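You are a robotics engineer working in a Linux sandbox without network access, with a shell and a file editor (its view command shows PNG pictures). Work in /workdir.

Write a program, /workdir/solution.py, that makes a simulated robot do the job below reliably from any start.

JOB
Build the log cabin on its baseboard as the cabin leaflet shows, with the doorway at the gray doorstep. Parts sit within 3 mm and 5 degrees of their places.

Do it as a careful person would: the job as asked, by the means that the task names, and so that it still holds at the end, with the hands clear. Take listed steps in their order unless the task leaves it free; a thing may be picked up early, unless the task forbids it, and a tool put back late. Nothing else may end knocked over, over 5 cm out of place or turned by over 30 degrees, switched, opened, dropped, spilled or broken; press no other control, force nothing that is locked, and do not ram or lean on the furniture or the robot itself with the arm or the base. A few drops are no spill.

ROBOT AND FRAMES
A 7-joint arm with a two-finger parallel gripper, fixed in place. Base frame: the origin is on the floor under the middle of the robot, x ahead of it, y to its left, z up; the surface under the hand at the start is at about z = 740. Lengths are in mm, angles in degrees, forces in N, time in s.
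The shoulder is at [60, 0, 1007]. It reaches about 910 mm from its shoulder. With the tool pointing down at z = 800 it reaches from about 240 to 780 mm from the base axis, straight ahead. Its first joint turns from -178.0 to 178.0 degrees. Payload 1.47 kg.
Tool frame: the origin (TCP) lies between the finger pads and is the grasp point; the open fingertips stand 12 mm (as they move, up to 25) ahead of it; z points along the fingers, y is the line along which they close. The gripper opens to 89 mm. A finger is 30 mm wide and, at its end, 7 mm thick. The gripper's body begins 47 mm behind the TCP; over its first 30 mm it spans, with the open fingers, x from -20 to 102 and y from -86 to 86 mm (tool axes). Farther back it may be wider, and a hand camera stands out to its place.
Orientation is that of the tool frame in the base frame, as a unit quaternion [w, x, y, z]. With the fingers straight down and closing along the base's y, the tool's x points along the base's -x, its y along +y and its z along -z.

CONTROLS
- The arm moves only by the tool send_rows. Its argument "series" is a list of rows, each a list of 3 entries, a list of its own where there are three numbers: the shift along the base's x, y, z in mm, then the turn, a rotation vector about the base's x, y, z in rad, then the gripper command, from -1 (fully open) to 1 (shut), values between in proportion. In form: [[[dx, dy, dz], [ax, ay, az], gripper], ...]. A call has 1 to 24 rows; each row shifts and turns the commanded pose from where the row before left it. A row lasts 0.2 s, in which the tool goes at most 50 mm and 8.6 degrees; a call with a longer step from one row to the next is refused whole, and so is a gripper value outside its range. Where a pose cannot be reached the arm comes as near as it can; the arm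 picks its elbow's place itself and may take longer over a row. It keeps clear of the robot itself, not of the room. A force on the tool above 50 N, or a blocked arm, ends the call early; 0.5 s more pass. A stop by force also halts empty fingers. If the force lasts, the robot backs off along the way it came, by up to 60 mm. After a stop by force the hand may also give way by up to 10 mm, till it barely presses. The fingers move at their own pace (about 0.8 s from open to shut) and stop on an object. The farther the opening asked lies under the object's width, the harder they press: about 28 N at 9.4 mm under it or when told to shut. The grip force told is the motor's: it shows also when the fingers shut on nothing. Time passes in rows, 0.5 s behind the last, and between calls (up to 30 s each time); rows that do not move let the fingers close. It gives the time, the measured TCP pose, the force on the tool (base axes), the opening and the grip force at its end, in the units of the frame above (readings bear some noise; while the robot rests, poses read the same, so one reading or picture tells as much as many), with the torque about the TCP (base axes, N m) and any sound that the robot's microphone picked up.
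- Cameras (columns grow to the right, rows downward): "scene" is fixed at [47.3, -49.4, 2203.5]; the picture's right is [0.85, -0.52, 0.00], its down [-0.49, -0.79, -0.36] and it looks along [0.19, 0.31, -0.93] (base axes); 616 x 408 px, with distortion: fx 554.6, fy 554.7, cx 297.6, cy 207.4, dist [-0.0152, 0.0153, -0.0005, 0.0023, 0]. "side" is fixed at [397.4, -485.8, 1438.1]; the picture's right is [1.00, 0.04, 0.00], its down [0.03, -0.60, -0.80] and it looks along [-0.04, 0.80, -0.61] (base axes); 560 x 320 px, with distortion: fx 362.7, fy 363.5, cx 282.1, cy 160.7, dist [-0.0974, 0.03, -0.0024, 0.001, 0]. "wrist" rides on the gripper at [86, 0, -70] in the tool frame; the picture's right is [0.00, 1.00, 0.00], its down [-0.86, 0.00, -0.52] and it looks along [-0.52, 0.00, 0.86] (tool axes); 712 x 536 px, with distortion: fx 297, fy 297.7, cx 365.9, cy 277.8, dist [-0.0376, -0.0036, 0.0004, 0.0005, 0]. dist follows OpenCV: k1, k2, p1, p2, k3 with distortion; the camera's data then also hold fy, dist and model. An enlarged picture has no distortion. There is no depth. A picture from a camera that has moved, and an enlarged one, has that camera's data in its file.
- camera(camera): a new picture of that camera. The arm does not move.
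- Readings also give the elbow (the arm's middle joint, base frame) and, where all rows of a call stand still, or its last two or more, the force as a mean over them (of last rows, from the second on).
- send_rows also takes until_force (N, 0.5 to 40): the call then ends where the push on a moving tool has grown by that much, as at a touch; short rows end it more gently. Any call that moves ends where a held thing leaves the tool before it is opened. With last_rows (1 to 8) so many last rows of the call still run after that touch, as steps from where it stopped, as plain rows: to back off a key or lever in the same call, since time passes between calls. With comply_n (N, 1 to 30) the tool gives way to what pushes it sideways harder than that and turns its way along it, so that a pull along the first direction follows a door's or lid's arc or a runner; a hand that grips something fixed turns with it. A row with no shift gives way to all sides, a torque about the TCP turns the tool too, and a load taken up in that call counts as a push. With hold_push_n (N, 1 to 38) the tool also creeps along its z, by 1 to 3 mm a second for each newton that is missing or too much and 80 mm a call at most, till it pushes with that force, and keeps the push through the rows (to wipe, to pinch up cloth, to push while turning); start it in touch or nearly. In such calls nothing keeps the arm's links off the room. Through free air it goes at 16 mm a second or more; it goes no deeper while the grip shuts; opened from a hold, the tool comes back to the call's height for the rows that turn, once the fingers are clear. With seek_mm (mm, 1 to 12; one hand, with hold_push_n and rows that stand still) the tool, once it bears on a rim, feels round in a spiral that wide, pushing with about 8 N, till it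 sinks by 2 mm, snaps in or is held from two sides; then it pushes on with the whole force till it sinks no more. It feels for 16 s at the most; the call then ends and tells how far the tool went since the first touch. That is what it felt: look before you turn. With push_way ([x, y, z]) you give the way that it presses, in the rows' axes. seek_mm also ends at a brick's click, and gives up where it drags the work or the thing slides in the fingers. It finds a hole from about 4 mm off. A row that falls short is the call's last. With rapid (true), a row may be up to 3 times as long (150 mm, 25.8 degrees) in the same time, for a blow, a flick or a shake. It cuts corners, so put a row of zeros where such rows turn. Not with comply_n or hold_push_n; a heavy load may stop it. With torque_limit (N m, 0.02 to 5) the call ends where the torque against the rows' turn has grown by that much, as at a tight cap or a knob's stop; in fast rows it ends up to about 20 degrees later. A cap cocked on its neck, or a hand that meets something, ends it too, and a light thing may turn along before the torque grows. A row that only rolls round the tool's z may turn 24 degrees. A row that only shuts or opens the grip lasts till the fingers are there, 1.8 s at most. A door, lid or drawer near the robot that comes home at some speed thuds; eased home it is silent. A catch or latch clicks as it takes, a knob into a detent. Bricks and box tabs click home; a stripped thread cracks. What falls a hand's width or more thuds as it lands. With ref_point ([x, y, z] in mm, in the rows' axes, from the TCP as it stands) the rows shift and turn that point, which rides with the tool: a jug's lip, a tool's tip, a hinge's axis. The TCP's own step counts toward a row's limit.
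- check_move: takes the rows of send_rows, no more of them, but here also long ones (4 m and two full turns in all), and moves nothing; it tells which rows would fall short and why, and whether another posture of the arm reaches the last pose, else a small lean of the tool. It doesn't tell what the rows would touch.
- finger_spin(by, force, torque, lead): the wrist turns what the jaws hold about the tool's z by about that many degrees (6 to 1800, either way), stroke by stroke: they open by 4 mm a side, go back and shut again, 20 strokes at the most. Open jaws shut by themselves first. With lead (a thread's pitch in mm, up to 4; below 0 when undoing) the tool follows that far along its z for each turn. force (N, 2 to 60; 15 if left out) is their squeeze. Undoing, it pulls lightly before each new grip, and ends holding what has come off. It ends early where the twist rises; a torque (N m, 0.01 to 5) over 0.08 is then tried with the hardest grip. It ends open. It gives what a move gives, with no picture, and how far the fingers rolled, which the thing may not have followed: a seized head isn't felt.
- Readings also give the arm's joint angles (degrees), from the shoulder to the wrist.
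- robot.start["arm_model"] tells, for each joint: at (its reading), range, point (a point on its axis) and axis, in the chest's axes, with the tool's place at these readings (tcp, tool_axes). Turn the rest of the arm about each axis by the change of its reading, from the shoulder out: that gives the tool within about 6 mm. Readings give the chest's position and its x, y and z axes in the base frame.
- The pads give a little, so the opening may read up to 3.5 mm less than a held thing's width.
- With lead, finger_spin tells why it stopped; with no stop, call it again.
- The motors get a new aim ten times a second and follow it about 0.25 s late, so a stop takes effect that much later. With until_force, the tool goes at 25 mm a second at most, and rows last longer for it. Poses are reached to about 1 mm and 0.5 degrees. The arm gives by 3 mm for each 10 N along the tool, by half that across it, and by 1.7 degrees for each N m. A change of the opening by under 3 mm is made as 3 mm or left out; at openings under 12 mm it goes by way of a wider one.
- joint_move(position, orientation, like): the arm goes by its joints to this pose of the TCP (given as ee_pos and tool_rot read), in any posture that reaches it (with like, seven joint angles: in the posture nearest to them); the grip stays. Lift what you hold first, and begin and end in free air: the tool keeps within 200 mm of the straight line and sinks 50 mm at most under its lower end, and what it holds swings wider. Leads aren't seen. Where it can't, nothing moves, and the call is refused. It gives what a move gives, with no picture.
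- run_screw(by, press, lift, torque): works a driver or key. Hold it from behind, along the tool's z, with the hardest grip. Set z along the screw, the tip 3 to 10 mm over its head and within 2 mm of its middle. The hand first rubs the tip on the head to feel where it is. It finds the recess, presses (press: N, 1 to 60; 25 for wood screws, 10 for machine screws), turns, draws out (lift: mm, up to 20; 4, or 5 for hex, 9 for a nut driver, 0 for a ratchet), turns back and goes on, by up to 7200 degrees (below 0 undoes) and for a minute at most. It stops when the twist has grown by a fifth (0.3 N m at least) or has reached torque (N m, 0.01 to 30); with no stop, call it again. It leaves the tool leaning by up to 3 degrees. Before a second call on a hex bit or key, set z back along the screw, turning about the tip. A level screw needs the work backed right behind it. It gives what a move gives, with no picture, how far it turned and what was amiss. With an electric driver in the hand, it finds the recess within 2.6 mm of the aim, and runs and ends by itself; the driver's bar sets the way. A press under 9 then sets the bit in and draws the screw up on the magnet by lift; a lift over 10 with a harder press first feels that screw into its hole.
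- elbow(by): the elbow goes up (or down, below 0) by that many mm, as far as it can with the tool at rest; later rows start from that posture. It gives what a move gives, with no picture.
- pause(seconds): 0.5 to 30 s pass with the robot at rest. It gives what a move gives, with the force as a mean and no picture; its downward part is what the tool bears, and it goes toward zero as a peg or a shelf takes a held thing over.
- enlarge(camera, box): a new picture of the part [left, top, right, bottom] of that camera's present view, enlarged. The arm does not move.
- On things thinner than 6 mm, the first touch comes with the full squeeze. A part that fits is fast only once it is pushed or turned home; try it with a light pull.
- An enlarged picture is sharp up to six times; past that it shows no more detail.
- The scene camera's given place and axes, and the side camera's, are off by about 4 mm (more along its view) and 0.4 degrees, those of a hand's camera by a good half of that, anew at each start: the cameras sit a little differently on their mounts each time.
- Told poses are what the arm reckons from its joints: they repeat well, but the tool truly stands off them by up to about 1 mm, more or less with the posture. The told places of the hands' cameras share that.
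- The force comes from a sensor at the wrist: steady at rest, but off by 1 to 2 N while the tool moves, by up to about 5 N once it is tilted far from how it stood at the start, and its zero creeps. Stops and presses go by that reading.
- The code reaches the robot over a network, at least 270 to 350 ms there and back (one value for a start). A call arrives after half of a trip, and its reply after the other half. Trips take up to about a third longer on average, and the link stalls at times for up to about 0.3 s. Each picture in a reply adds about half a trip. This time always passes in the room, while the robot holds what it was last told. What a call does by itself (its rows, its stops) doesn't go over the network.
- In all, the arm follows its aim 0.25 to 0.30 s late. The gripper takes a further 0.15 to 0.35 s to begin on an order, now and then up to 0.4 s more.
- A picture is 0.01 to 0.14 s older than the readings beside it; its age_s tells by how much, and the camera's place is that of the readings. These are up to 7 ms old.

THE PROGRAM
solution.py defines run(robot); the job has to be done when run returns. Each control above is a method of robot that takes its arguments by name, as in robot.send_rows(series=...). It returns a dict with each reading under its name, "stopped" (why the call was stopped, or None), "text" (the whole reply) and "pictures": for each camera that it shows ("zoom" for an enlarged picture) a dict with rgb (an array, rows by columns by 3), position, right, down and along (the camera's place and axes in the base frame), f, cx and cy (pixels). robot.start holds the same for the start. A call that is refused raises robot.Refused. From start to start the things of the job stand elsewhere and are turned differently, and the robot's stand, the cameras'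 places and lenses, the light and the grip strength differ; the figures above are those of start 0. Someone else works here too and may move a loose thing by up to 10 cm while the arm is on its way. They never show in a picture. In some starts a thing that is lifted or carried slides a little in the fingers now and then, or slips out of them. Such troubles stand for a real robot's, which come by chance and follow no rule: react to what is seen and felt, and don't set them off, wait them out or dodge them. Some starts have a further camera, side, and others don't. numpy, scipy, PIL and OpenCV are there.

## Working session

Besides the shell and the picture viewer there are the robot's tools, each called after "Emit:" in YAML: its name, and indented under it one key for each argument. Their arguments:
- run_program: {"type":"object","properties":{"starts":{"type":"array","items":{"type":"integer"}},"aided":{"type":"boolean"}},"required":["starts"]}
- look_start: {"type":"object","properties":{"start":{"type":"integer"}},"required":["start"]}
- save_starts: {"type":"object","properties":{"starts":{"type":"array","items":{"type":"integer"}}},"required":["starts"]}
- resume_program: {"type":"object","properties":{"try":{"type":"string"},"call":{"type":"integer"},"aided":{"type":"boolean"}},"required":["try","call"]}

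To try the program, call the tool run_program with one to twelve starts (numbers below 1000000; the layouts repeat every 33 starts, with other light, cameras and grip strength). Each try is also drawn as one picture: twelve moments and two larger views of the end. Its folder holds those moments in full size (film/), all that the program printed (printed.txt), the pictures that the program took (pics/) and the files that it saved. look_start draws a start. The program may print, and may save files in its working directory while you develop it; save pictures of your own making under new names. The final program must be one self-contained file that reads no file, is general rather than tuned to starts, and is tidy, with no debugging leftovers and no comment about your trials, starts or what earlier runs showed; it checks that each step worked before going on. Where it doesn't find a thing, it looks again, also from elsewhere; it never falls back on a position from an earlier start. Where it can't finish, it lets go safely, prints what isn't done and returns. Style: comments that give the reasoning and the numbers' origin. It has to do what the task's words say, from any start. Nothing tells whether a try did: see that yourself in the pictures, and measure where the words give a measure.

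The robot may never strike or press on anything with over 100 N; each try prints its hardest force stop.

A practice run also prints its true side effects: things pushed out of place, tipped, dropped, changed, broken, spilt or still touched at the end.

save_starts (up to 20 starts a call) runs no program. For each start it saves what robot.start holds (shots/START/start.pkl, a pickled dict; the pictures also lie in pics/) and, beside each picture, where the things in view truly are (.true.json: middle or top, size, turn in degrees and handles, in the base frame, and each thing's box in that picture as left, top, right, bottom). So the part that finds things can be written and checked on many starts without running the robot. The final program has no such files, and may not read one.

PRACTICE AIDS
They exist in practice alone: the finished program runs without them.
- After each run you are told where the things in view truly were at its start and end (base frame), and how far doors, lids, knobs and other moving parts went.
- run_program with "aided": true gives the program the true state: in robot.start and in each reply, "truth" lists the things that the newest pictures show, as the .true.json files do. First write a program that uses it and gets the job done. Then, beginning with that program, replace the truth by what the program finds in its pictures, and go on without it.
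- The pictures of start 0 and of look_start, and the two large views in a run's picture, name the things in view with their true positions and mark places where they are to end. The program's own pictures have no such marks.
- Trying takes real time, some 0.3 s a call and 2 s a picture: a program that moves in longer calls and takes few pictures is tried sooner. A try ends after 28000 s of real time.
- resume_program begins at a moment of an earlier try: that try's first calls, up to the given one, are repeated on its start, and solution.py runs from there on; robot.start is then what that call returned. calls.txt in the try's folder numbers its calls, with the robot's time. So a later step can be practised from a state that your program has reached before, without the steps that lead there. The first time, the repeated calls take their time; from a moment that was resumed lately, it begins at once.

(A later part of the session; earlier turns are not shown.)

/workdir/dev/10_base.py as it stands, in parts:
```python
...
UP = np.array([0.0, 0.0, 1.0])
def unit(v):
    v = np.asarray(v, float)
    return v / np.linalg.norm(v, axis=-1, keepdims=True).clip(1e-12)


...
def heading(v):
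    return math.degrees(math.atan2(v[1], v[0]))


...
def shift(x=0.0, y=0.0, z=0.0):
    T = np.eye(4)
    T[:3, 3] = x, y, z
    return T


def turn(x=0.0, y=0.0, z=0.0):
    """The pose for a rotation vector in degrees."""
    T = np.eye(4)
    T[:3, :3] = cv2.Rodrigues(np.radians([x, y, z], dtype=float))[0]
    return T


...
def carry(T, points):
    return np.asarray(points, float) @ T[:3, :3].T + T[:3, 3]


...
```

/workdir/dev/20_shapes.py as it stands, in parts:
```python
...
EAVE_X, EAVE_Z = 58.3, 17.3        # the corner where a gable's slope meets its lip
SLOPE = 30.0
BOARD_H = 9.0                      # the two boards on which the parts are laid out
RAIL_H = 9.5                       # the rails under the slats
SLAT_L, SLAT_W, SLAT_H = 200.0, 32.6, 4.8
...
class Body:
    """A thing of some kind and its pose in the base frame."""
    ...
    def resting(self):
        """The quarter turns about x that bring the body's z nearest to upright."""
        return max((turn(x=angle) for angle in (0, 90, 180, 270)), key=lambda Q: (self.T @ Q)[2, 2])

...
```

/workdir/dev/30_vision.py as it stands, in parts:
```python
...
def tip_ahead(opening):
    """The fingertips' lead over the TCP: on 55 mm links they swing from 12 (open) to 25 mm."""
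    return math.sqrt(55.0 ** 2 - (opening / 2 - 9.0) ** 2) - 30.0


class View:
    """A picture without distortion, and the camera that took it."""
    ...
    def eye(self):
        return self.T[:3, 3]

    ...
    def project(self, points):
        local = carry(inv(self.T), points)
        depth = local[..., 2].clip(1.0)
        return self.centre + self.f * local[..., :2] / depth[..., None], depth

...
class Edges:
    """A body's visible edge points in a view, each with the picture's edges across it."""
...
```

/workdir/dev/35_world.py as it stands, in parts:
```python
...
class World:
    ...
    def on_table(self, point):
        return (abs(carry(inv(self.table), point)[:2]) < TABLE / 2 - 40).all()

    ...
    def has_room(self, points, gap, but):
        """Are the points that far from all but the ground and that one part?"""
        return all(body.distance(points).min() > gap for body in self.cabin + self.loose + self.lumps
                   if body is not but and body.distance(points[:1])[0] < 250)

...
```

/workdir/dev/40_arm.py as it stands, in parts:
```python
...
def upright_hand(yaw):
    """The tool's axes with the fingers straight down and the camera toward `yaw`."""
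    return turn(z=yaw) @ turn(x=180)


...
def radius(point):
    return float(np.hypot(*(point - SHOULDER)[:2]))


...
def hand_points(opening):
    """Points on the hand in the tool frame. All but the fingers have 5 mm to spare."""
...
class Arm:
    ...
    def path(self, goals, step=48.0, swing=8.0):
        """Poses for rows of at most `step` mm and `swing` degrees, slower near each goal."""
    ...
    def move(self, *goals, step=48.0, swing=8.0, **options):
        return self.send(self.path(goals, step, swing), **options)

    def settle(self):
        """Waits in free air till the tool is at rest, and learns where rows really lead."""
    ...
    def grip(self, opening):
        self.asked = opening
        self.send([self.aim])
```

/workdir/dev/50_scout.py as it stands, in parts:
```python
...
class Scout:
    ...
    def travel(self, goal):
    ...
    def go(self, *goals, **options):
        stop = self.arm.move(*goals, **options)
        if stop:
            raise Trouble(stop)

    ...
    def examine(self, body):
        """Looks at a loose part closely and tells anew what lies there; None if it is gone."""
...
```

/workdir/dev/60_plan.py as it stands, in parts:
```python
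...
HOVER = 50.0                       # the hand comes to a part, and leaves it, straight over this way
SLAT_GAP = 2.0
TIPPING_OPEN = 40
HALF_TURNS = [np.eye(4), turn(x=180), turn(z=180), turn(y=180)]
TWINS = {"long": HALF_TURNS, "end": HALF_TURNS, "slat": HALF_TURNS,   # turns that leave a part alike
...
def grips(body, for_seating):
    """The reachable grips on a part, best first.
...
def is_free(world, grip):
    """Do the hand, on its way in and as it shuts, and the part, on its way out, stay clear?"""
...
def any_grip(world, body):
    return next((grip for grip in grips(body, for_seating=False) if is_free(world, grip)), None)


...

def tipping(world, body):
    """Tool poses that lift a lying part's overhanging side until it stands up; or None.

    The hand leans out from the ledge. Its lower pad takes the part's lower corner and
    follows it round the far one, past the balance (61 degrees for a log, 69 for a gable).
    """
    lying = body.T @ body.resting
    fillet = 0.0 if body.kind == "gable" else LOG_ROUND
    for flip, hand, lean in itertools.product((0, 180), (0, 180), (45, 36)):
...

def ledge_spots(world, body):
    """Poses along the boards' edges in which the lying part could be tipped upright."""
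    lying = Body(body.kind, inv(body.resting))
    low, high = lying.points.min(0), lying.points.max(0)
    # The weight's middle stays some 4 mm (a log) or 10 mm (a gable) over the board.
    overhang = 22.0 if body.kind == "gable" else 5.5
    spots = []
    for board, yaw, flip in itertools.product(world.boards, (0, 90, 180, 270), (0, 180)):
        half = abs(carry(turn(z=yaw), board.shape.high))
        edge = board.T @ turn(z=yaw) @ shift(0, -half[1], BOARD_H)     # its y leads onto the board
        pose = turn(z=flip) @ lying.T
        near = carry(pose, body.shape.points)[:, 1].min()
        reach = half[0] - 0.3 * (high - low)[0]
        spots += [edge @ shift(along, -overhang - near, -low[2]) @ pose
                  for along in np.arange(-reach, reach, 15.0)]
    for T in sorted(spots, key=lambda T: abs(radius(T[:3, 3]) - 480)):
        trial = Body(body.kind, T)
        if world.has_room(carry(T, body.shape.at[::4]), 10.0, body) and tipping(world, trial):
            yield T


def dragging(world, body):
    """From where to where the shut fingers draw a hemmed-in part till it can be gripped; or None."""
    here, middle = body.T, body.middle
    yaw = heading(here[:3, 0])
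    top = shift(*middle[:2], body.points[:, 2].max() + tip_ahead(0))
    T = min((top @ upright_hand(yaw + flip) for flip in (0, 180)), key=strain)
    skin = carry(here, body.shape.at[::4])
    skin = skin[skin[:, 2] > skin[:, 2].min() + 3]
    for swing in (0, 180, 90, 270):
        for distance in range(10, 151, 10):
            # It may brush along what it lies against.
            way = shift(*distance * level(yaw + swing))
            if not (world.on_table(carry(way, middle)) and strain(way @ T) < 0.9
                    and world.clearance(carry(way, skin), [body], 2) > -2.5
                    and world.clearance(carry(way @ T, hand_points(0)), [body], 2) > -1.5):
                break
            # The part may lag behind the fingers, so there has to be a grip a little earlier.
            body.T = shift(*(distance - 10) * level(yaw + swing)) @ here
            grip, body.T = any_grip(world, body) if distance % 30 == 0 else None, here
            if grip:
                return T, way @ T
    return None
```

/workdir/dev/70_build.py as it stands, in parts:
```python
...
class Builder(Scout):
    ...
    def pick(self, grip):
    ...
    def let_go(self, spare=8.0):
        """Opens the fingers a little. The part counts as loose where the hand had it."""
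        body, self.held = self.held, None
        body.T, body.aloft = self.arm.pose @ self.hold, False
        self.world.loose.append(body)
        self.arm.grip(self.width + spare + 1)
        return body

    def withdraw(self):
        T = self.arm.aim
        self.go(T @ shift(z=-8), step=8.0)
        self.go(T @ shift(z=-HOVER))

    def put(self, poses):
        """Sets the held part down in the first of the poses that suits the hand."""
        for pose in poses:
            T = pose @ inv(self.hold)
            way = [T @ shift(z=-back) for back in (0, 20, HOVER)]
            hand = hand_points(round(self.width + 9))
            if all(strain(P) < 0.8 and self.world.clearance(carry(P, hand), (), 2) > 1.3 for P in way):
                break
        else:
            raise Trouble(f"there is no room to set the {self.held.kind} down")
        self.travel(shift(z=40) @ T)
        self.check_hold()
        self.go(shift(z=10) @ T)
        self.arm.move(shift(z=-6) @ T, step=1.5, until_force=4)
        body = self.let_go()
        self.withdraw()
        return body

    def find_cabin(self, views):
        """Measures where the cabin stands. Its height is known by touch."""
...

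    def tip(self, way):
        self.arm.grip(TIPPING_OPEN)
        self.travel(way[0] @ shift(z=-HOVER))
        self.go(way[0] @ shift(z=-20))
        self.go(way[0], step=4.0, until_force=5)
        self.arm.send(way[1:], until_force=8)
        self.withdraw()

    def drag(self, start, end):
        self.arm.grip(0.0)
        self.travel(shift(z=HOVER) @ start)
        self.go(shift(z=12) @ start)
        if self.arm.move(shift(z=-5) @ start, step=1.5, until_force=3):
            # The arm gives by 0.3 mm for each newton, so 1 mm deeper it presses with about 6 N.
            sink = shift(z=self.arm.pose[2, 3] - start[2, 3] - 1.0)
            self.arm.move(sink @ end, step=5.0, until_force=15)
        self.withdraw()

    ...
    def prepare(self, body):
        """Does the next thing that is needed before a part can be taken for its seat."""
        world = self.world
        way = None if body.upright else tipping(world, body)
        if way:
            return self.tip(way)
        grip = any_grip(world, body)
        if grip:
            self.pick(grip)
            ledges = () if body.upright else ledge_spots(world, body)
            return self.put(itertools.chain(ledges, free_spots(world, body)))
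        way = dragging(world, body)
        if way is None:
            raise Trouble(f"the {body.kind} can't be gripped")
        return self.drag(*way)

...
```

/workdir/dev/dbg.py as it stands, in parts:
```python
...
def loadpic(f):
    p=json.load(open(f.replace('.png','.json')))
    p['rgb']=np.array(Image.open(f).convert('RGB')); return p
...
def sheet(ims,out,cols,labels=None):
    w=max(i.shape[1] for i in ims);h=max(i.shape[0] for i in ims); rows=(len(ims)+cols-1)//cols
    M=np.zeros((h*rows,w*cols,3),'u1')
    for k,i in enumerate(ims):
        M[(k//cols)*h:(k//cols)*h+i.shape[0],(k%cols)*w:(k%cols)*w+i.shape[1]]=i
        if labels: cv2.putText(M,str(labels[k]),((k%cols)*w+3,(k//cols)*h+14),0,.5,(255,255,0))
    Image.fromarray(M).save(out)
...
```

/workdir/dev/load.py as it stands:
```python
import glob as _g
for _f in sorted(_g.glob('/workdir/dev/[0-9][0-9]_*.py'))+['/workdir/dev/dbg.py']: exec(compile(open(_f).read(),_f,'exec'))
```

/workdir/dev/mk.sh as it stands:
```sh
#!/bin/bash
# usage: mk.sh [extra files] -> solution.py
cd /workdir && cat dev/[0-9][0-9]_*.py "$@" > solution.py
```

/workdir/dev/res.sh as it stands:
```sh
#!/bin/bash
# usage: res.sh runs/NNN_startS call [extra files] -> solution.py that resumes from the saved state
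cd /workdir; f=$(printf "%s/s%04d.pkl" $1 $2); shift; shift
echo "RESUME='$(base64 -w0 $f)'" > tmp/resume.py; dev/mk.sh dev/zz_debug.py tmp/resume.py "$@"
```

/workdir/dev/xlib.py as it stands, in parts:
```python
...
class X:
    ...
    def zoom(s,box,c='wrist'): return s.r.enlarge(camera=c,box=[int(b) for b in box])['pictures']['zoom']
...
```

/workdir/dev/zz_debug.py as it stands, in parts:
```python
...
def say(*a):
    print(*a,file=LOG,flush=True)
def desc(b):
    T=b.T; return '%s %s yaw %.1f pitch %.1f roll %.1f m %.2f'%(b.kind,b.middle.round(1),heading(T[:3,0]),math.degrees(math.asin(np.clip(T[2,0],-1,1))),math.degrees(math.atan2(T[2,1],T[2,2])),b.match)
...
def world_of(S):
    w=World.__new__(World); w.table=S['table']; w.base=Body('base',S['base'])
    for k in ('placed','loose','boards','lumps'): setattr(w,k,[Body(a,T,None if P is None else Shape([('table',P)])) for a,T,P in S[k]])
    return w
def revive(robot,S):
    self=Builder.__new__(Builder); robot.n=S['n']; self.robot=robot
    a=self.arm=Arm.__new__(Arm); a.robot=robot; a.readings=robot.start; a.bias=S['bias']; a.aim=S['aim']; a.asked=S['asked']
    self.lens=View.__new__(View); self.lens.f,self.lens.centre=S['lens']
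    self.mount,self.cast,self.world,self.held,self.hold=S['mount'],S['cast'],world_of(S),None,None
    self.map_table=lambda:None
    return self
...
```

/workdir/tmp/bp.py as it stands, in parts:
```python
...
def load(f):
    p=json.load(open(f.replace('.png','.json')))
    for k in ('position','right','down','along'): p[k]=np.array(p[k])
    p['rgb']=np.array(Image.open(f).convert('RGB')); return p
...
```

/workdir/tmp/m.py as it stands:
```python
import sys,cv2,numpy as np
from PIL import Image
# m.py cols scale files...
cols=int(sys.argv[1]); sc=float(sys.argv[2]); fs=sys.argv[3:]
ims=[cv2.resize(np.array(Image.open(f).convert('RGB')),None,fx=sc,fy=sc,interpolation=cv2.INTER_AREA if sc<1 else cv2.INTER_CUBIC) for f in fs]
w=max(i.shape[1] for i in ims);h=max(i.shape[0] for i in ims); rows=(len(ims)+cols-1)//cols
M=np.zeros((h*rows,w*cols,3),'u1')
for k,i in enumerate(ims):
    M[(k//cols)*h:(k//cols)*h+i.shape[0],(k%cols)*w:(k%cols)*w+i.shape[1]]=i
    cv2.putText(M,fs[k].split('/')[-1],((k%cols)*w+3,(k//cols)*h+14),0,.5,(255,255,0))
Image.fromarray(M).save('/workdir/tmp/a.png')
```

View /workdir/tmp/a.png

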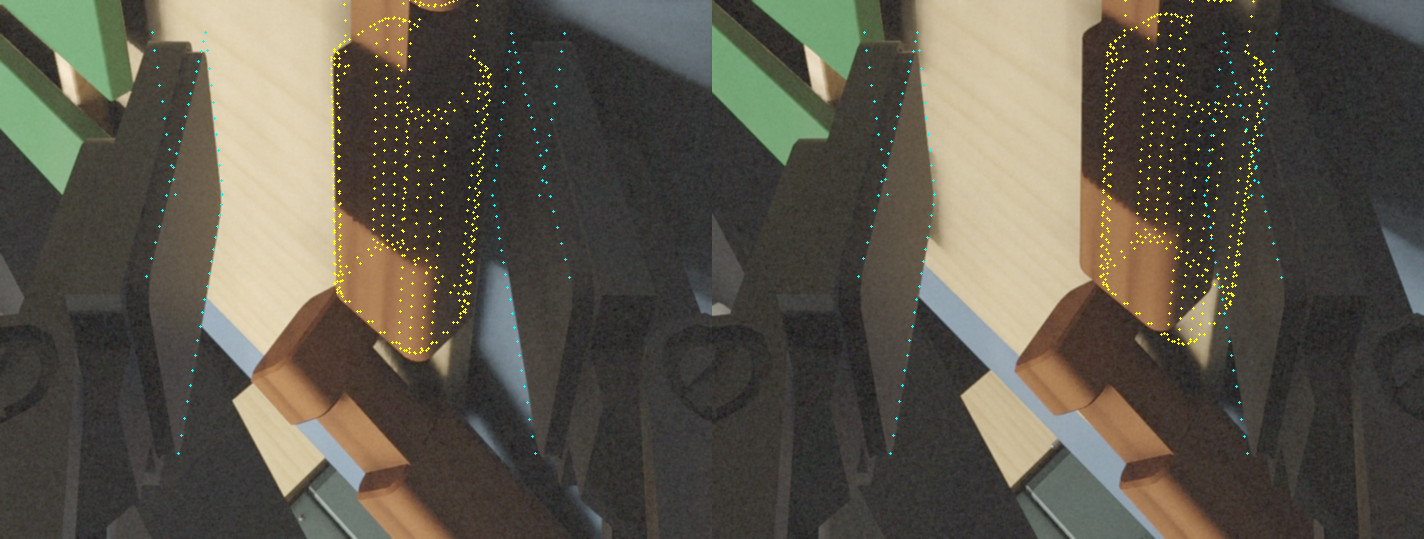

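```bash
cd /workdir; cat > tmp/x3.py <<'E'
def snap(b,name,box=(250,300,480,470)):
    b.arm.settle(); p=b.robot.enlarge(camera='wrist',box=list(box))['pictures']['zoom']
    cv2.imwrite(name+'.jpg',(255*(np.asarray(p['rgb'])/255)**.5).astype('u1')[...,::-1]); say(name,b.arm.readings['contact_force'])
def TEST(b):
    w=b.world; arm=b.arm
    body=w.loose[-1] if 0 else b.examine(Body('door',shift(546.1,95.5,756.8)@turn(z=45.8)@turn(x=90))) if 0 else None
    w.loose=[x for x in w.loose if not (x.kind=='door' and not x.upright)]
    body=Body('door',shift(546.1,95.5,756.8)@turn(z=45.8)@turn(x=90)); w.loose.append(body)
    spot=np.array([590,50,w.table[2,3]])
    for op,lean in ((0,0),(40,0),(20,0),(40,20),(40,45),(30,50)):
        arm.grip(op)
        T=shift(*spot)@turn(z=45.8)@turn(x=lean)@shift(0,op/2,tip_ahead(op))@upright_hand(0)
        if (T@shift(z=-50))[1,3]>T[1,3]+1: say('wrong side')
        b.travel(shift(z=50)@T); b.go(shift(z=14)@T)
        st=arm.move(shift(z=-8)@T,step=1.0,until_force=2.5)
        say(op,lean,'open %.1f'%arm.opening,'inner tip height %.2f'%((arm.pose-T)[2,3]),'expected %.2f'%(7*math.sin(math.radians(lean))),arm.readings['contact_force'])
        b.go(shift(z=40)@T)
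    way=tipping(w,body)
    b.arm.grip(TIPPING_OPEN); b.travel(way[0]@shift(z=-HOVER)); b.go(way[0]@shift(z=-20)); b.go(way[0],step=4.0,until_force=5)
    arm.move(shift(z=-6)@way[0],step=1.0,until_force=2.5); say('lower by',(arm.pose-way[0])[:3,3])
    inw=unit((way[-1]-way[0])[:3,3]*[1,1,0]); T=shift(z=0.8)@arm.pose
    b.go(T); snap(b,'t0')
    T=shift(*3*inw)@T; arm.move(T,step=1,until_force=4); snap(b,'t1')
    for k in range(7):
        T=shift(*(2.5*UP+k*0.3*inw))@T; arm.move(T,step=1.5); snap(b,'t%d'%(k+2))
    b.withdraw()
E
python3 - <<'E'
import pickle,sys
sys.path.insert(0,'/workdir')
exec(open('/workdir/dev/load.py').read())
S=pickle.load(open('/workdir/runs/017_start28/s0059.pkl','rb'))
print(open('/workdir/runs/020_start28/calls.txt').read().split('\n')[76:86])
E
sed -i 's/^def revive(robot,S):/def revive(robot,S):\n    global RESUMED; RESUMED=1/' dev/zz_debug.py
sed -i "s/a.aim=S\['aim'\];/a.aim=S['aim'] if np.linalg.norm((a.pose-S['aim'])[:3,3])<3 else a.pose;/" dev/zz_debug.py
dev/res.sh runs/017_start28 59 tmp/x3.py
```

```text
['77 137.1 s send_rows', '78 138.6 s send_rows', '79 140.1 s send_rows', '80 142.4 s send_rows', '81 143.8 s pause', '82 144.1 s enlarge', '83 146.6 s send_rows', '84 147.9 s pause', '85 148.2 s enlarge', '86 150.1 s send_rows']
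```

Emit:
resume_program:
  try: "020_start28"
  call: 85

```text
start 28: the program ran to its end; ended at 252 s after 64 calls; force stops 0; side effects: none; picture: runs/021_start28/film.png
truly, at the start (base frame, mm): cabin baseboard middle [254.0, 441.0, 755.0], turned -48.0 degrees; end wall log middle [-151.0, 683.0, 756.0], turned 136.0 degrees; end wall log middle [9.0, 507.0, 759.0], turned -45.0 degrees; doorway log middle [165.0, 573.0, 759.0], turned -143.0 degrees; doorway log middle [233.0, 680.0, 759.0], turned -30.0 degrees; long wall log middle [25.0, 682.0, 759.0], turned -45.0 degrees; end wall log middle [-62.0, 642.0, 759.0], turned -45.0 degrees; end wall log middle [41.0, 539.0, 759.0], turned -45.0 degrees; doorway log middle [500.0, 33.0, 757.0], turned -82.0 degrees; doorway log middle [608.0, 128.0, 747.0], turned -130.0 degrees; long wall log middle [57.0, 714.0, 759.0], turned -45.0 degrees; end wall log middle [-30.0, 674.0, 759.0], turned -45.0 degrees; end wall log middle [73.0, 571.0, 759.0], turned -45.0 degrees; long wall log middle [88.0, 746.0, 759.0], turned -45.0 degrees; long wall log middle [120.0, 778.0, 759.0], turned -45.0 degrees; cabin gable middle [509.0, 331.0, 775.0], turned -44.0 degrees
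truly, at the end (base frame, mm): cabin baseboard middle [254.0, 441.0, 755.0], turned -48.0 degrees; end wall log middle [-151.0, 683.0, 756.0], turned 136.0 degrees; end wall log middle [9.0, 507.0, 759.0], turned -45.0 degrees; doorway log middle [165.0, 573.0, 759.0], turned -143.0 degrees; doorway log middle [233.0, 680.0, 759.0], turned -30.0 degrees; long wall log middle [25.0, 682.0, 759.0], turned -45.0 degrees; end wall log middle [-62.0, 642.0, 759.0], turned -45.0 degrees; end wall log middle [41.0, 539.0, 759.0], turned -45.0 degrees; doorway log middle [501.0, 33.0, 757.0], turned -82.0 degrees; doorway log middle [538.0, 104.0, 756.0], turned -134.0 degrees; long wall log middle [57.0, 714.0, 759.0], turned -45.0 degrees; end wall log middle [-30.0, 674.0, 759.0], turned -45.0 degrees; end wall log middle [73.0, 571.0, 759.0], turned -45.0 degrees; long wall log middle [88.0, 746.0, 759.0], turned -45.0 degrees; long wall log middle [120.0, 778.0, 759.0], turned -45.0 degrees; cabin gable middle [509.0, 331.0, 775.0], turned -44.0 degrees
```

```bash
cd /workdir; d=$(ls -d runs/021*); cut -c1-150 $d/log.txt; python3 tmp/m.py 3 0.6 $d/t?.jpg
```

```text
0 0 open 0.0 inner tip height -0.48 expected 0.00 [0.1, 0.4, 0.2]
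40 0 open 40.0 inner tip height -0.31 expected 0.00 [-0.3, 0.1, 0.6]
20 0 open 20.2 inner tip height -0.11 expected 0.00 [0.1, 0.2, 0.3]
40 20 open 40.0 inner tip height 1.49 expected 2.39 [-0.2, 0.0, 0.7]
40 45 open 40.0 inner tip height 3.55 expected 4.95 [-0.2, 0.1, 0.4]
30 50 open 29.5 inner tip height 4.93 expected 5.36 [-0.6, 0.0, 0.7]
lower by [ 0.3  0.3 -2.8]
t0 [-0.1, -0.2, -0.1]
t1 [-0.1, -0.2, -0.1]
t2 [-0.2, -0.1, -0.1]
t3 [-0.3, -0.2, -0.1]
t4 [-0.1, -0.2, -0.1]
t5 [-0.3, -0.1, -0.2]
t6 [-0.4, -0.1, -0.3]
t7 [-0.2, -0.1, -0.5]
t8 [-0.3, 0.0, -0.4]
```

View /workdir/tmp/a.png

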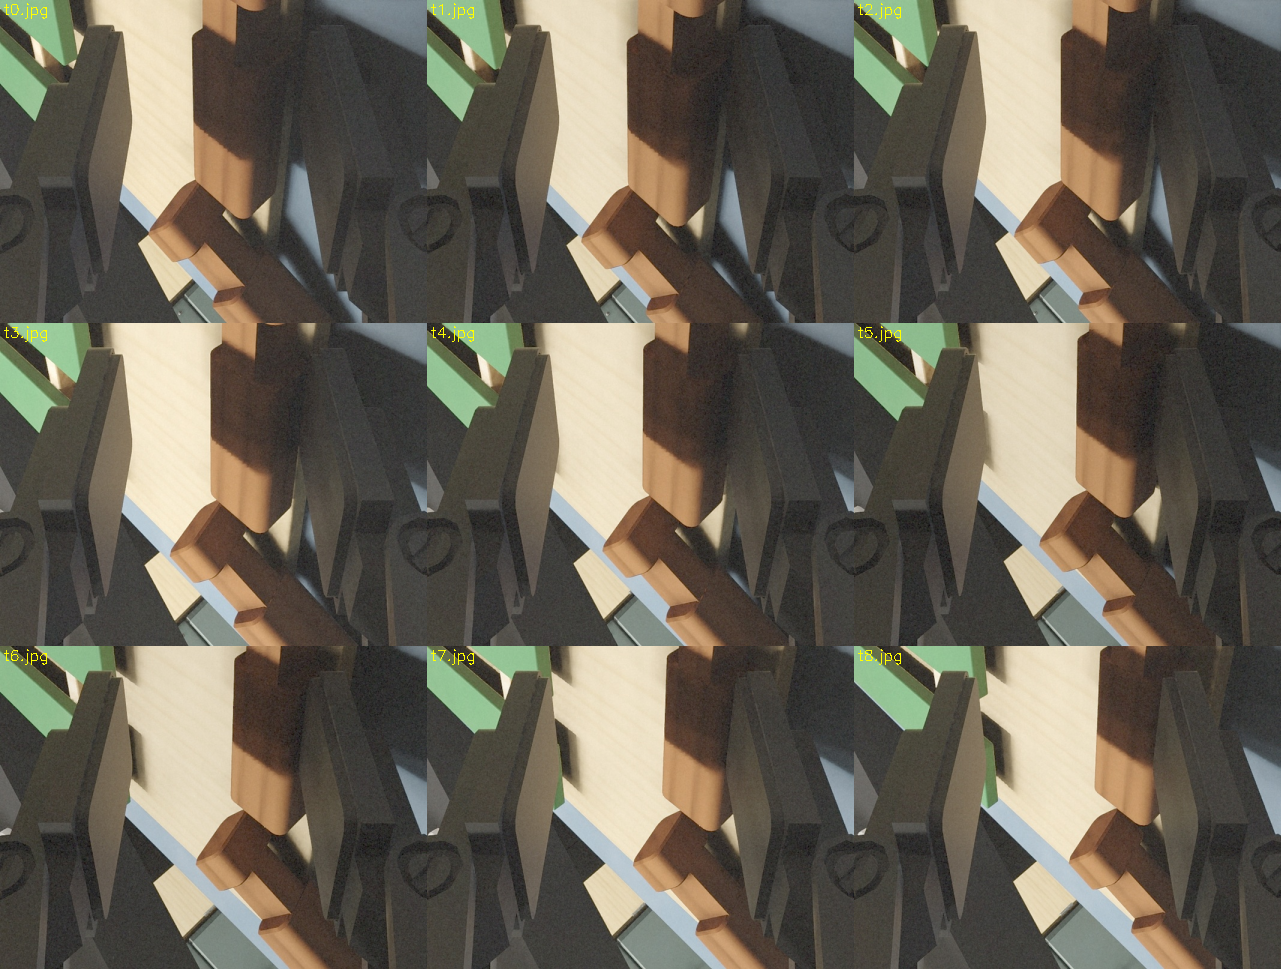

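```bash
cd /workdir; cat > tmp/t17.py <<'E'
exec(open('/workdir/dev/load.py').read())
S=pickle.load(open('runs/017_start28/s0059.pkl','rb')); w=world_of(S)
fs=sorted(glob.glob('runs/021_start28/pics/*zoom.png'))[-9:]
F=shift(546.1,95.5,749.6)@turn(z=45.8)
ims=[]
for k,f in enumerate(fs):
    v=View(loadpic(f),None,S['mount'],S['cast'])
    tip=carry(inv(F)@v.tool,[0,20,tip_ahead(40)])
    dy=max(0,tip[1]+9.75-(2.5 if k<4 else 0)) if k>1 else 0
    b=Body('door',F@shift(0,dy,7.2)@turn(x=90))
    print(k,tip,dy)
    im=(255*(v.rgb/255)**.42).astype('u1').copy()
    def dots(P,c):
        for u in v.project(P)[0]: cv2.circle(im,tuple(int(x) for x in u),1,c,-1)
    e=Edges(b,v,[b],1); dots(e.at,(255,255,0))
    t=tip_ahead(40)
    dots(carry(v.tool,[(x,20,t) for x in np.linspace(-15,15,11)]+[(x,20,t-k) for x in (-15,15) for k in range(0,40,2)]),(0,255,255))
    ims.append(im[:420,280:620])
sheet(ims[1:9],'tmp/a.png',4)
E
python3 tmp/t17.py
```

```text
0 [ 0.18 -7.77 -4.  ] 0
1 [-0.02 -5.16 -4.19] 0
2 [-0.04 -4.65 -2.12] 2.5994147035980504
3 [ 0.5  -3.86  0.49] 3.3900333313644015
4 [ 0.17 -4.17  2.48] 5.5807807635928555
5 [-0.3  -3.09  5.38] 6.658847086112722
6 [ 0.24 -1.97  8.92] 7.782220020330826
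7 [ 0.35  0.23 10.72] 9.984378648210093
8 [ 0.1   1.79 12.81] 11.540006601673504
```

View /workdir/tmp/a.png

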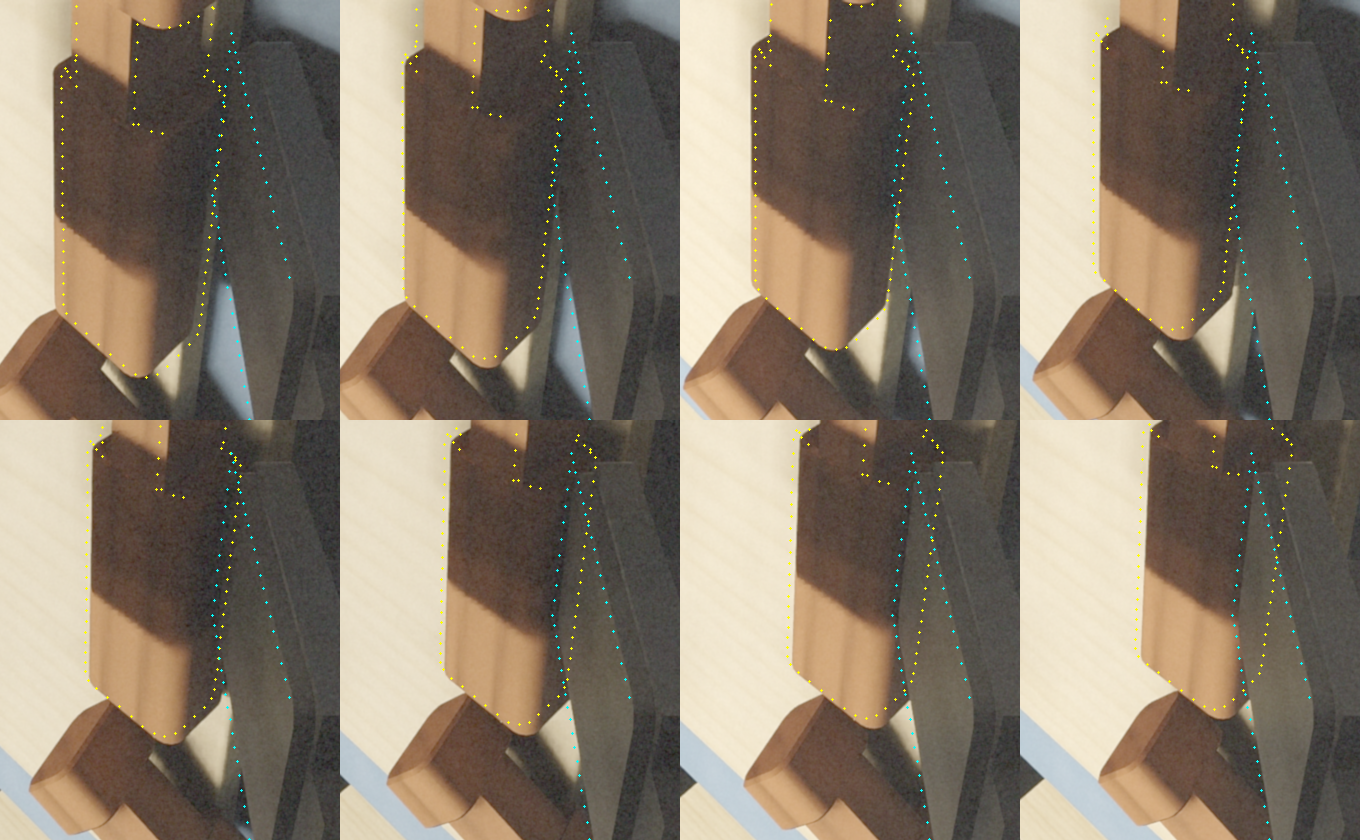

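```bash
cd /workdir; cat > tmp/x4.py <<'E'
def snap(b,name,box=(280,330,450,460)):
    b.arm.settle(); p=b.robot.enlarge(camera='wrist',box=list(box))['pictures']['zoom']
    cv2.imwrite(name+'.jpg',(255*(np.asarray(p['rgb'])/255)**.5).astype('u1')[...,::-1]); say(name,b.arm.readings['contact_force'],b.arm.opening)
def TEST(b):
    w=b.world; arm=b.arm
    w.loose=[x for x in w.loose if not (x.kind=='door' and not x.upright)]
    body=Body('door',shift(546.1,95.5,756.8)@turn(z=45.8)@turn(x=90)); w.loose.append(body)
    arm.grip(0)
    T=shift(590,50,w.table[2,3]+tip_ahead(0))@upright_hand(45)
    b.travel(shift(z=50)@T); b.go(shift(z=10)@T); arm.move(shift(z=-8)@T,step=1.0,until_force=2.5)
    T=shift(z=-3)@arm.pose; arm.move(T); arm.readings=b.robot.pause(seconds=.5); say('press',arm.readings['contact_force'])
    for k in range(3):
        T=T@shift(x=5); arm.move(T,step=1.5); say('slide',arm.readings['contact_force'])
    b.go(shift(z=50)@T)
    board=min(w.boards,key=lambda x:np.linalg.norm(x.middle-body.middle))
    s=np.sign(carry(inv(board.T),body.middle)[0])
    for i,over in enumerate((2.5,5.0,1.0)):
        body=b.examine(body)
        if body is None: body=b.examine(min((x for x in w.loose if x.kind=='door'),key=lambda x:np.linalg.norm(x.middle-[560,100,750])))
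        say('is',carry(inv(board.T),body.middle),body.upright)
        g=next(g for g in grips(body,False) if is_free(w,g)); b.pick(g)
        h=9.75 if body.upright else 7.2
        pose=board.T@shift(s*(145+over),-20,9+h)@turn(z=90)@inv(body.resting)
        T=min((pose@t@inv(b.hold) for t in (np.eye(4),body.resting@turn(z=180)@inv(body.resting))),key=strain)
        b.travel(shift(z=40)@T); b.go(shift(z=10)@T); arm.move(shift(z=-6)@T,step=1.5,until_force=4); say('h',(arm.pose-T)[2,3])
        snap(b,'t%d0'%i); b.let_go(4.0+(4 if body.upright else 0)); snap(b,'t%d1'%i); arm.grip(0); snap(b,'t%d2'%i); arm.grip(30); snap(b,'t%d3'%i); b.withdraw()
    b.examine(body)
E
dev/res.sh runs/017_start28 59 tmp/x4.py
```

```text
(no output)
```

Emit:
resume_program:
  try: "020_start28"
  call: 85

```text
start 28: the program ran to its end; ended at 323 s after 116 calls; force stops 0; side effects: none; picture: runs/022_start28/film.png
truly, at the start (base frame, mm): cabin baseboard middle [254.0, 441.0, 755.0], turned -48.0 degrees; end wall log middle [-151.0, 683.0, 756.0], turned 136.0 degrees; end wall log middle [9.0, 507.0, 759.0], turned -45.0 degrees; doorway log middle [165.0, 573.0, 759.0], turned -143.0 degrees; doorway log middle [233.0, 680.0, 759.0], turned -30.0 degrees; long wall log middle [25.0, 682.0, 759.0], turned -45.0 degrees; end wall log middle [-62.0, 642.0, 759.0], turned -45.0 degrees; end wall log middle [41.0, 539.0, 759.0], turned -45.0 degrees; doorway log middle [500.0, 33.0, 757.0], turned -82.0 degrees; doorway log middle [608.0, 128.0, 747.0], turned -130.0 degrees; long wall log middle [57.0, 714.0, 759.0], turned -45.0 degrees; end wall log middle [-30.0, 674.0, 759.0], turned -45.0 degrees; end wall log middle [73.0, 571.0,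 759.0], turned -45.0 degrees; long wall log middle [88.0, 746.0, 759.0], turned -45.0 degrees; long wall log middle [120.0, 778.0, 759.0], turned -45.0 degrees; cabin gable middle [509.0, 331.0, 775.0], turned -44.0 degrees
truly, at the end (base frame, mm): cabin baseboard middle [254.0, 441.0, 755.0], turned -48.0 degrees; end wall log middle [-151.0, 683.0, 756.0], turned 136.0 degrees; end wall log middle [9.0, 507.0, 759.0], turned -45.0 degrees; doorway log middle [165.0, 573.0, 759.0], turned -143.0 degrees; doorway log middle [233.0, 680.0, 759.0], turned -30.0 degrees; long wall log middle [25.0, 682.0, 759.0], turned -45.0 degrees; end wall log middle [-62.0, 642.0, 759.0], turned -45.0 degrees; end wall log middle [41.0, 539.0, 759.0], turned -45.0 degrees; doorway log middle [501.0, 33.0, 757.0], turned -82.0 degrees; doorway log middle [574.0, 108.0, 750.0], turned 45.0 degrees; long wall log middle [57.0, 714.0, 759.0], turned -45.0 degrees; end wall log middle [-30.0, 674.0, 759.0], turned -45.0 degrees; end wall log middle [73.0, 571.0, 759.0], turned -45.0 degrees; long wall log middle [88.0, 746.0, 759.0], turned -45.0 degrees; long wall log middle [120.0, 778.0, 759.0], turned -45.0 degrees; cabin gable middle [509.0, 332.0, 775.0], turned -44.0 degrees
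```

```bash
cd /workdir; d=$(ls -d runs/022*); cut -c1-150 $d/log.txt; python3 tmp/m.py 4 0.45 $d/t??.jpg
```

```text
press [-2.8, -0.4, 5.8]
slide [-3.5, -2.6, 7.1]
slide [-3.0, -2.3, 6.6]
slide [-2.7, -2.8, 6.8]
77  examine door [546.1  95.4 756.8] yaw 45.7 pitch -0.0 roll 90.0 m 0.72
is [141.3 -47.2  16.2] False
85  pick door [546.4  95.5 756.8] yaw 45.8 pitch -0.0 roll 90.0 m 0.70 hold [13.   0.  20.3] lean 0 open 31.5 -> 19.4
h -0.29888966574139886
t00 [0.0, 0.2, 0.2] 19.4
t01 [0.1, 0.0, 0.0] 24.5
t02 [0.1, 0.3, 0.1] 19.4
t03 [0.0, 0.1, -0.2] 29.5
107  examine door [575.  104.3 750.4] yaw 44.6 pitch -0.0 roll -0.0 m 0.68
is [155.7 -20.8   9.8] True
115  pick door [575.  104.6 750.4] yaw 44.6 pitch -0.0 roll -0.0 m 0.67 hold [13.  -0.  25.7] lean 0 open 26.4 -> 14.4
h -0.1838452906877137
t10 [-0.1, 0.1, 0.3] 14.4
t11 [0.0, 0.1, 0.0] 23.8
t12 [1.1, -0.3, 1.4] 14.8
t13 [0.1, 0.3, -0.2] 29.5
140  examine door [584.1  97.  747.8] yaw 41.5 pitch -0.0 roll 90.0 m 0.72
is [167.2 -19.8   7.3] False
148  pick door [583.8  97.  747.8] yaw 41.5 pitch -0.0 roll 90.0 m 0.74 hold [31.  -0.  20.3] lean 0 open 25.5 -> 19.4
h 0.33105893797835506
t20 [0.2, 0.3, 0.0] 19.4
t21 [0.3, 0.4, 0.1] 24.5
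t22 [-0.1, 0.3, 0.0] 19.4
t23 [0.1, 0.3, 0.0] 29.5
175  examine door [574.5 107.2 750.4] yaw -135.3 pitch -0.0 roll 0.0 m 0.69
```

View /workdir/tmp/a.png

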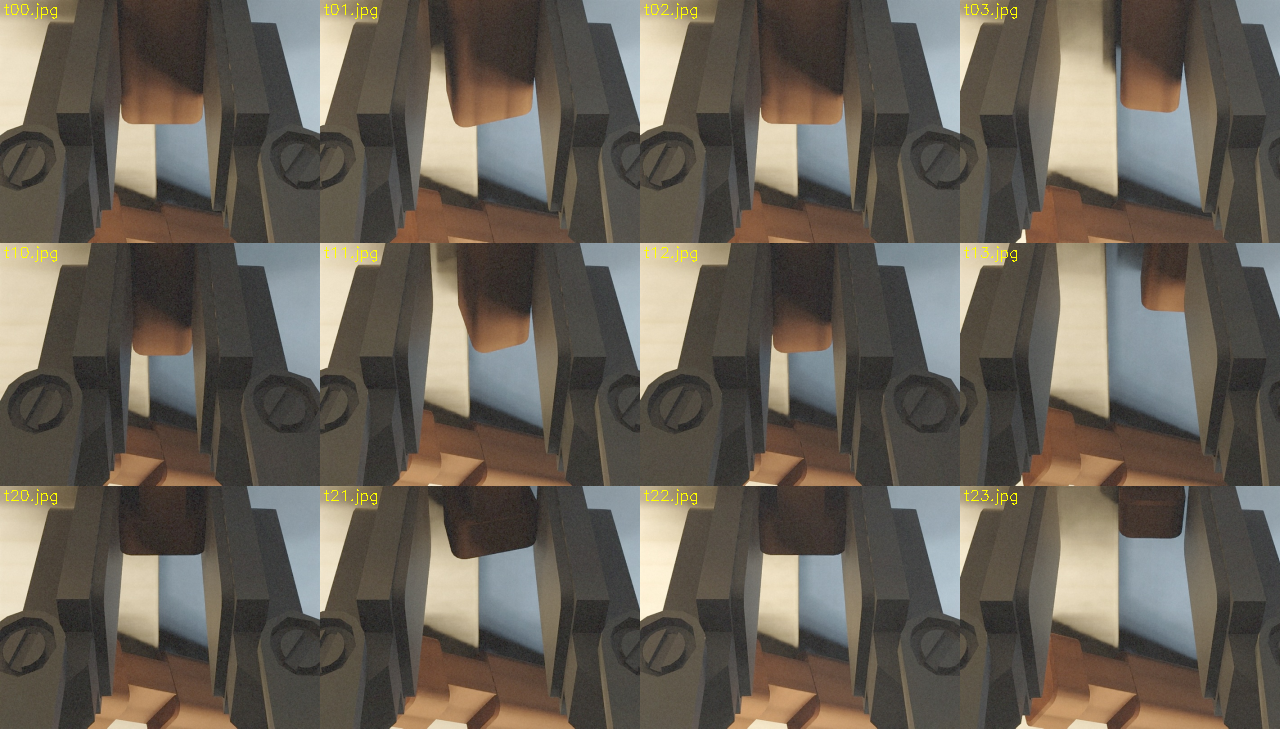

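```bash
cd /workdir; python3 - <<'E'
s=open('dev/60_plan.py').read()
a=s.index('def tipping'); b=s.index('def dragging')
s=s[:a]+'''def ledge_spots(world, body):
    """Poses on the boards' edges from which a lying part rolls off once it is let go.

    Its weight's middle lies 2.5 mm past the edge. The 9 mm drop gives a log a
    quarter turn; a gable, whose foot is to overhang, stays leaning on the edge.
    """
    lying = inv(body.resting)
    low = carry(lying, body.shape.points).min(0)
    weight = carry(lying, [0, 0, GABLE_WEIGHT if body.kind == "gable" else 0])
    spots = []
    for board, yaw, flip in itertools.product(world.boards, (0, 90, 180, 270), (0, 180)):
        pose = turn(z=flip) @ shift(0, -weight[1], -low[2]) @ lying
        if body.kind != "gable" or pose[1, 2] > 0:
            half = abs(carry(turn(z=yaw), board.shape.high))
            reach = half[0] + 0.6 * low[0]
            spots += [(board.T @ turn(z=yaw) @ shift(along, -half[1] - 2.5, BOARD_H), pose)
                      for along in np.arange(-reach, reach, 15.0)]
    for edge, pose in sorted(spots, key=lambda spot: abs(radius(spot[0][:3, 3]) - 480)):
        points = carry(pose, body.shape.at[::4])
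        swept = carry(edge, np.vstack([points, points - [0, 16, 5], points - [0, 32, 5]]))
        if world.on_table(carry(edge, [0, -10, 0])) and world.has_room(swept, 12.0, body):
            yield edge @ pose


'''+s[b:]
s=s.replace("TIPPING_OPEN = 40\n","")
open('dev/60_plan.py','w').write(s)
s=open('dev/20_shapes.py').read()
s=s.replace("SLOPE = 30.0\n","SLOPE = 30.0\nGABLE_WEIGHT = 8.7                 # the middle of its outline's area, over its origin\n")
open('dev/20_shapes.py','w').write(s)
s=open('dev/70_build.py').read()
a=s.index('    def tip('); b=s.index('    def drag(')
s=s[:a]+s[b:]
s=s.replace('''        way = None if body.upright else tipping(world, body)
        if way:
            return self.tip(way)
''','')
s=s.replace("hand_points(round(self.width + 9))","hand_points(round(self.width + 11))")
s=s.replace("        body = self.let_go()\n        self.withdraw()\n        return body\n\n    def find_cabin","        body = self.let_go(10.0)\n        self.arm.settle()\n        self.withdraw()\n        return body\n\n    def find_cabin")
open('dev/70_build.py','w').write(s)
s=open('dev/zz_debug.py').read()
s='\n'.join(l for l in s.split('\n') if "'tip'" not in l)
open('dev/zz_debug.py','w').write(s)
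E
cat > tmp/x5.py <<'E'
def snap(b,name,box=(220,250,510,470)):
    b.arm.settle(); p=b.robot.enlarge(camera='wrist',box=list(box))['pictures']['zoom']
    cv2.imwrite(name+'.jpg',(255*(np.asarray(p['rgb'])/255)**.5).astype('u1')[...,::-1]); say(name,b.arm.readings['contact_force'],b.arm.opening)
def TEST(b):
    w=b.world; arm=b.arm
    w.loose=[x for x in w.loose if not (x.kind=='door' and not x.upright)]
    w.loose.append(Body('door',shift(546.1,95.5,756.8)@turn(z=45.8)@turn(x=90)))
    body=b.examine(next(x for x in w.loose if x.kind=='gable' and not x.upright))
    b.pick(any_grip(w,body)); snap(b,'t0')
    b.put(ledge_spots(w,body)); snap(b,'t1')
    inw=unit(body.T[:3,2]*[1,1,0]); say('pose',desc(body))
    edge=carry(body.T,[0,0,GABLE_WEIGHT])+2.5*inw; edge[2]=w.table[2,3]
    F=shift(*edge)@turn(z=heading(inw)-90)
    def tool(d,h,lean=15): return min((F@shift(0,-d,h)@turn(x=lean)@shift(0,-7,tip_ahead(0))@upright_hand(y) for y in (0,180)),key=strain)
    arm.grip(0); b.travel(tool(50,50)); b.go(tool(50,13)); snap(b,'t2')
    for k,(d,h) in enumerate(((32,13),(26,11),(22,9),(19,7),(16.5,5),(13,5))):
        say(arm.move(tool(d,h),step=2,until_force=4)); snap(b,'t%d'%(k+3))
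    b.go(tool(40,10),step=4); b.go(tool(45,70))
    b.examine(body)
E
dev/res.sh runs/017_start28 59 tmp/x5.py
```

```text
(no output)
```

Emit:
resume_program:
  try: "020_start28"
  call: 85

```text
start 28: the program ran to its end; ended at 173 s after 15 calls; force stops 0; side effects: none; picture: runs/023_start28/film.png
truly, at the start (base frame, mm): cabin baseboard middle [254.0, 441.0, 755.0], turned -48.0 degrees; end wall log middle [-151.0, 683.0, 756.0], turned 136.0 degrees; end wall log middle [9.0, 507.0, 759.0], turned -45.0 degrees; doorway log middle [165.0, 573.0, 759.0], turned -143.0 degrees; doorway log middle [233.0, 680.0, 759.0], turned -30.0 degrees; long wall log middle [25.0, 682.0, 759.0], turned -45.0 degrees; end wall log middle [-62.0, 642.0, 759.0], turned -45.0 degrees; end wall log middle [41.0, 539.0, 759.0], turned -45.0 degrees; doorway log middle [500.0, 33.0, 757.0], turned -82.0 degrees; doorway log middle [608.0, 128.0, 747.0], turned -130.0 degrees; long wall log middle [57.0, 714.0, 759.0], turned -45.0 degrees; end wall log middle [-30.0, 674.0, 759.0], turned -45.0 degrees; end wall log middle [73.0, 571.0, 759.0], turned -45.0 degrees; long wall log middle [88.0, 746.0, 759.0], turned -45.0 degrees; long wall log middle [120.0, 778.0, 759.0], turned -45.0 degrees; cabin gable middle [509.0, 331.0, 775.0], turned -44.0 degrees
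truly, at the end (base frame, mm): cabin baseboard middle [254.0, 441.0, 755.0], turned -48.0 degrees; end wall log middle [-151.0, 683.0, 756.0], turned 136.0 degrees; end wall log middle [9.0, 507.0, 759.0], turned -45.0 degrees; doorway log middle [165.0, 573.0, 759.0], turned -143.0 degrees; doorway log middle [233.0, 680.0, 759.0], turned -30.0 degrees; long wall log middle [25.0, 682.0, 759.0], turned -45.0 degrees; end wall log middle [-62.0, 642.0, 759.0], turned -45.0 degrees; end wall log middle [41.0, 539.0, 759.0], turned -45.0 degrees; doorway log middle [491.0, 28.0, 757.0], turned -72.0 degrees; long wall log middle [57.0, 714.0, 759.0], turned -45.0 degrees; end wall log middle [-30.0, 674.0, 759.0], turned -45.0 degrees; end wall log middle [73.0, 571.0, 759.0], turned -45.0 degrees; long wall log middle [88.0, 746.0, 759.0], turned -45.0 degrees; long wall log middle [120.0, 778.0, 759.0], turned -45.0 degrees; cabin gable middle [502.0, 325.0, 775.0], turned -46.0 degrees; cabin gable middle [662.0, 291.0, 756.0], turned -46.0 degrees
Traceback (most recent call last):
  File "solution.py", line 1707, in run
    if TEST: TEST(b)
             ~~~~^^^
  File "solution.py", line 1720, in TEST
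    b.pick(any_grip(w,body)); snap(b,'t0')
    ~~~~~~^^^^^^^^^^^^^^^^^^
  File "solution.py", line 1645, in g
    r=f(self,*a,**k); after(self,r,*a,**k); return r
  File "solution.py", line 1396, in pick
    raise Trouble(f"the fingers shut to {arm.opening:.0f} mm on the {body.kind}")
<run_path>.Trouble: the fingers shut to 0 mm on the gable
```

```bash
cd /workdir; d=$(ls -d runs/023*); cut -c1-150 $d/log.txt; python3 tmp/m.py 3 0.55 $d/t?.jpg
```

```text
67  examine gable [667.7 299.8 763.3] yaw 134.9 pitch -0.0 roll 49.1 m 0.74
Traceback (most recent call last):
  File "solution.py", line 1707, in run
    if TEST: TEST(b)
             ~~~~^^^
  File "solution.py", line 1720, in TEST
    b.pick(any_grip(w,body)); snap(b,'t0')
    ~~~~~~^^^^^^^^^^^^^^^^^^
  File "solution.py", line 1645, in g
    r=f(self,*a,**k); after(self,r,*a,**k); return r
  File "solution.py", line 1396, in pick
    raise Trouble(f"the fingers shut to {arm.opening:.0f} mm on the {body.kind}")
<run_path>.Trouble: the fingers shut to 0 mm on the gable
Traceback (most recent call last):
  File "/workdir/tmp/m.py", line 5, in <module>
    ims=[cv2.resize(np.array(Image.open(f).convert('RGB')),None,fx=sc,fy=sc,interpolation=cv2.INTER_AREA if sc<1 else cv2.INTER_CUBIC) for f in fs]
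                             ~~~~~~~~~~^^^
FileNotFoundError: [Errno 2] No such file or directory: 'runs/023_start28/t?.jpg'
```

View /workdir/tmp/a.png

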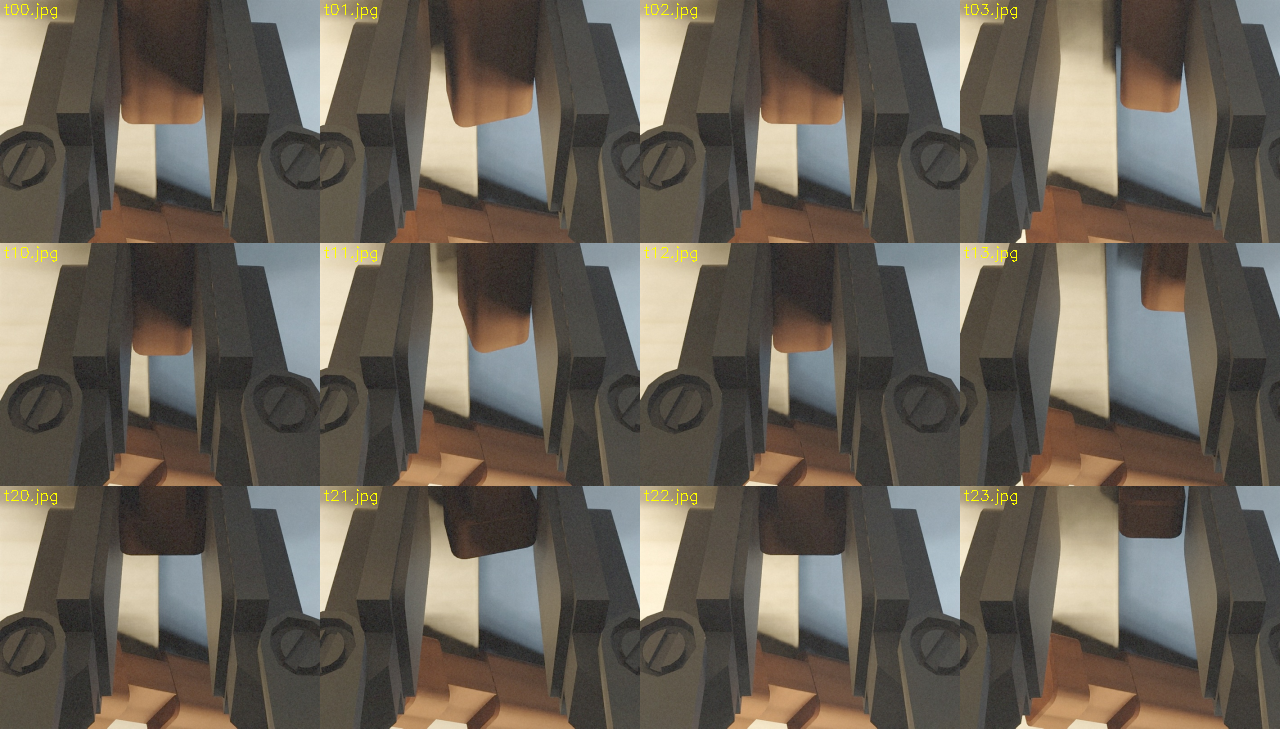

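```bash
cd /workdir; tail -16 runs/023_start28/calls.txt | tr '\n' ';'; ls runs/023_start28/film runs/023_start28/pics | tr '\n' ' '; python3 tmp/m.py 3 0.62 $(ls runs/023_start28/pics/*zoom.png | tail -3) $(ls runs/023_start28/pics/*wrist.png | tail -3)
```

```text
85 148.2 s enlarge;86 150.6 s send_rows;87 151.9 s pause;88 153.3 s pause;89 153.6 s enlarge;90 156.1 s send_rows;91 157.4 s pause;92 158.7 s pause;93 159.1 s enlarge;94 161.8 s send_rows;95 165.1 s send_rows;96 166.5 s pause;97 166.8 s enlarge;98 168.3 s send_rows;99 171.0 s send_rows;100 173.1 s send_rows;runs/023_start28/film: 00_148s.png 01_148s.png 02_156s.png 03_156s.png 04_156s.png 05_156s.png 06_165s.png 07_165s.png 08_165s.png 09_165s.png 10_173s.png 11_173s.png  runs/023_start28/pics: 111_zoom.json 111_zoom.png 115_zoom.json 115_zoom.png 120_zoom.json 120_zoom.png 125_zoom.json 125_zoom.png ls: cannot access 'runs/023_start28/pics/*wrist.png': No such file or directory
```

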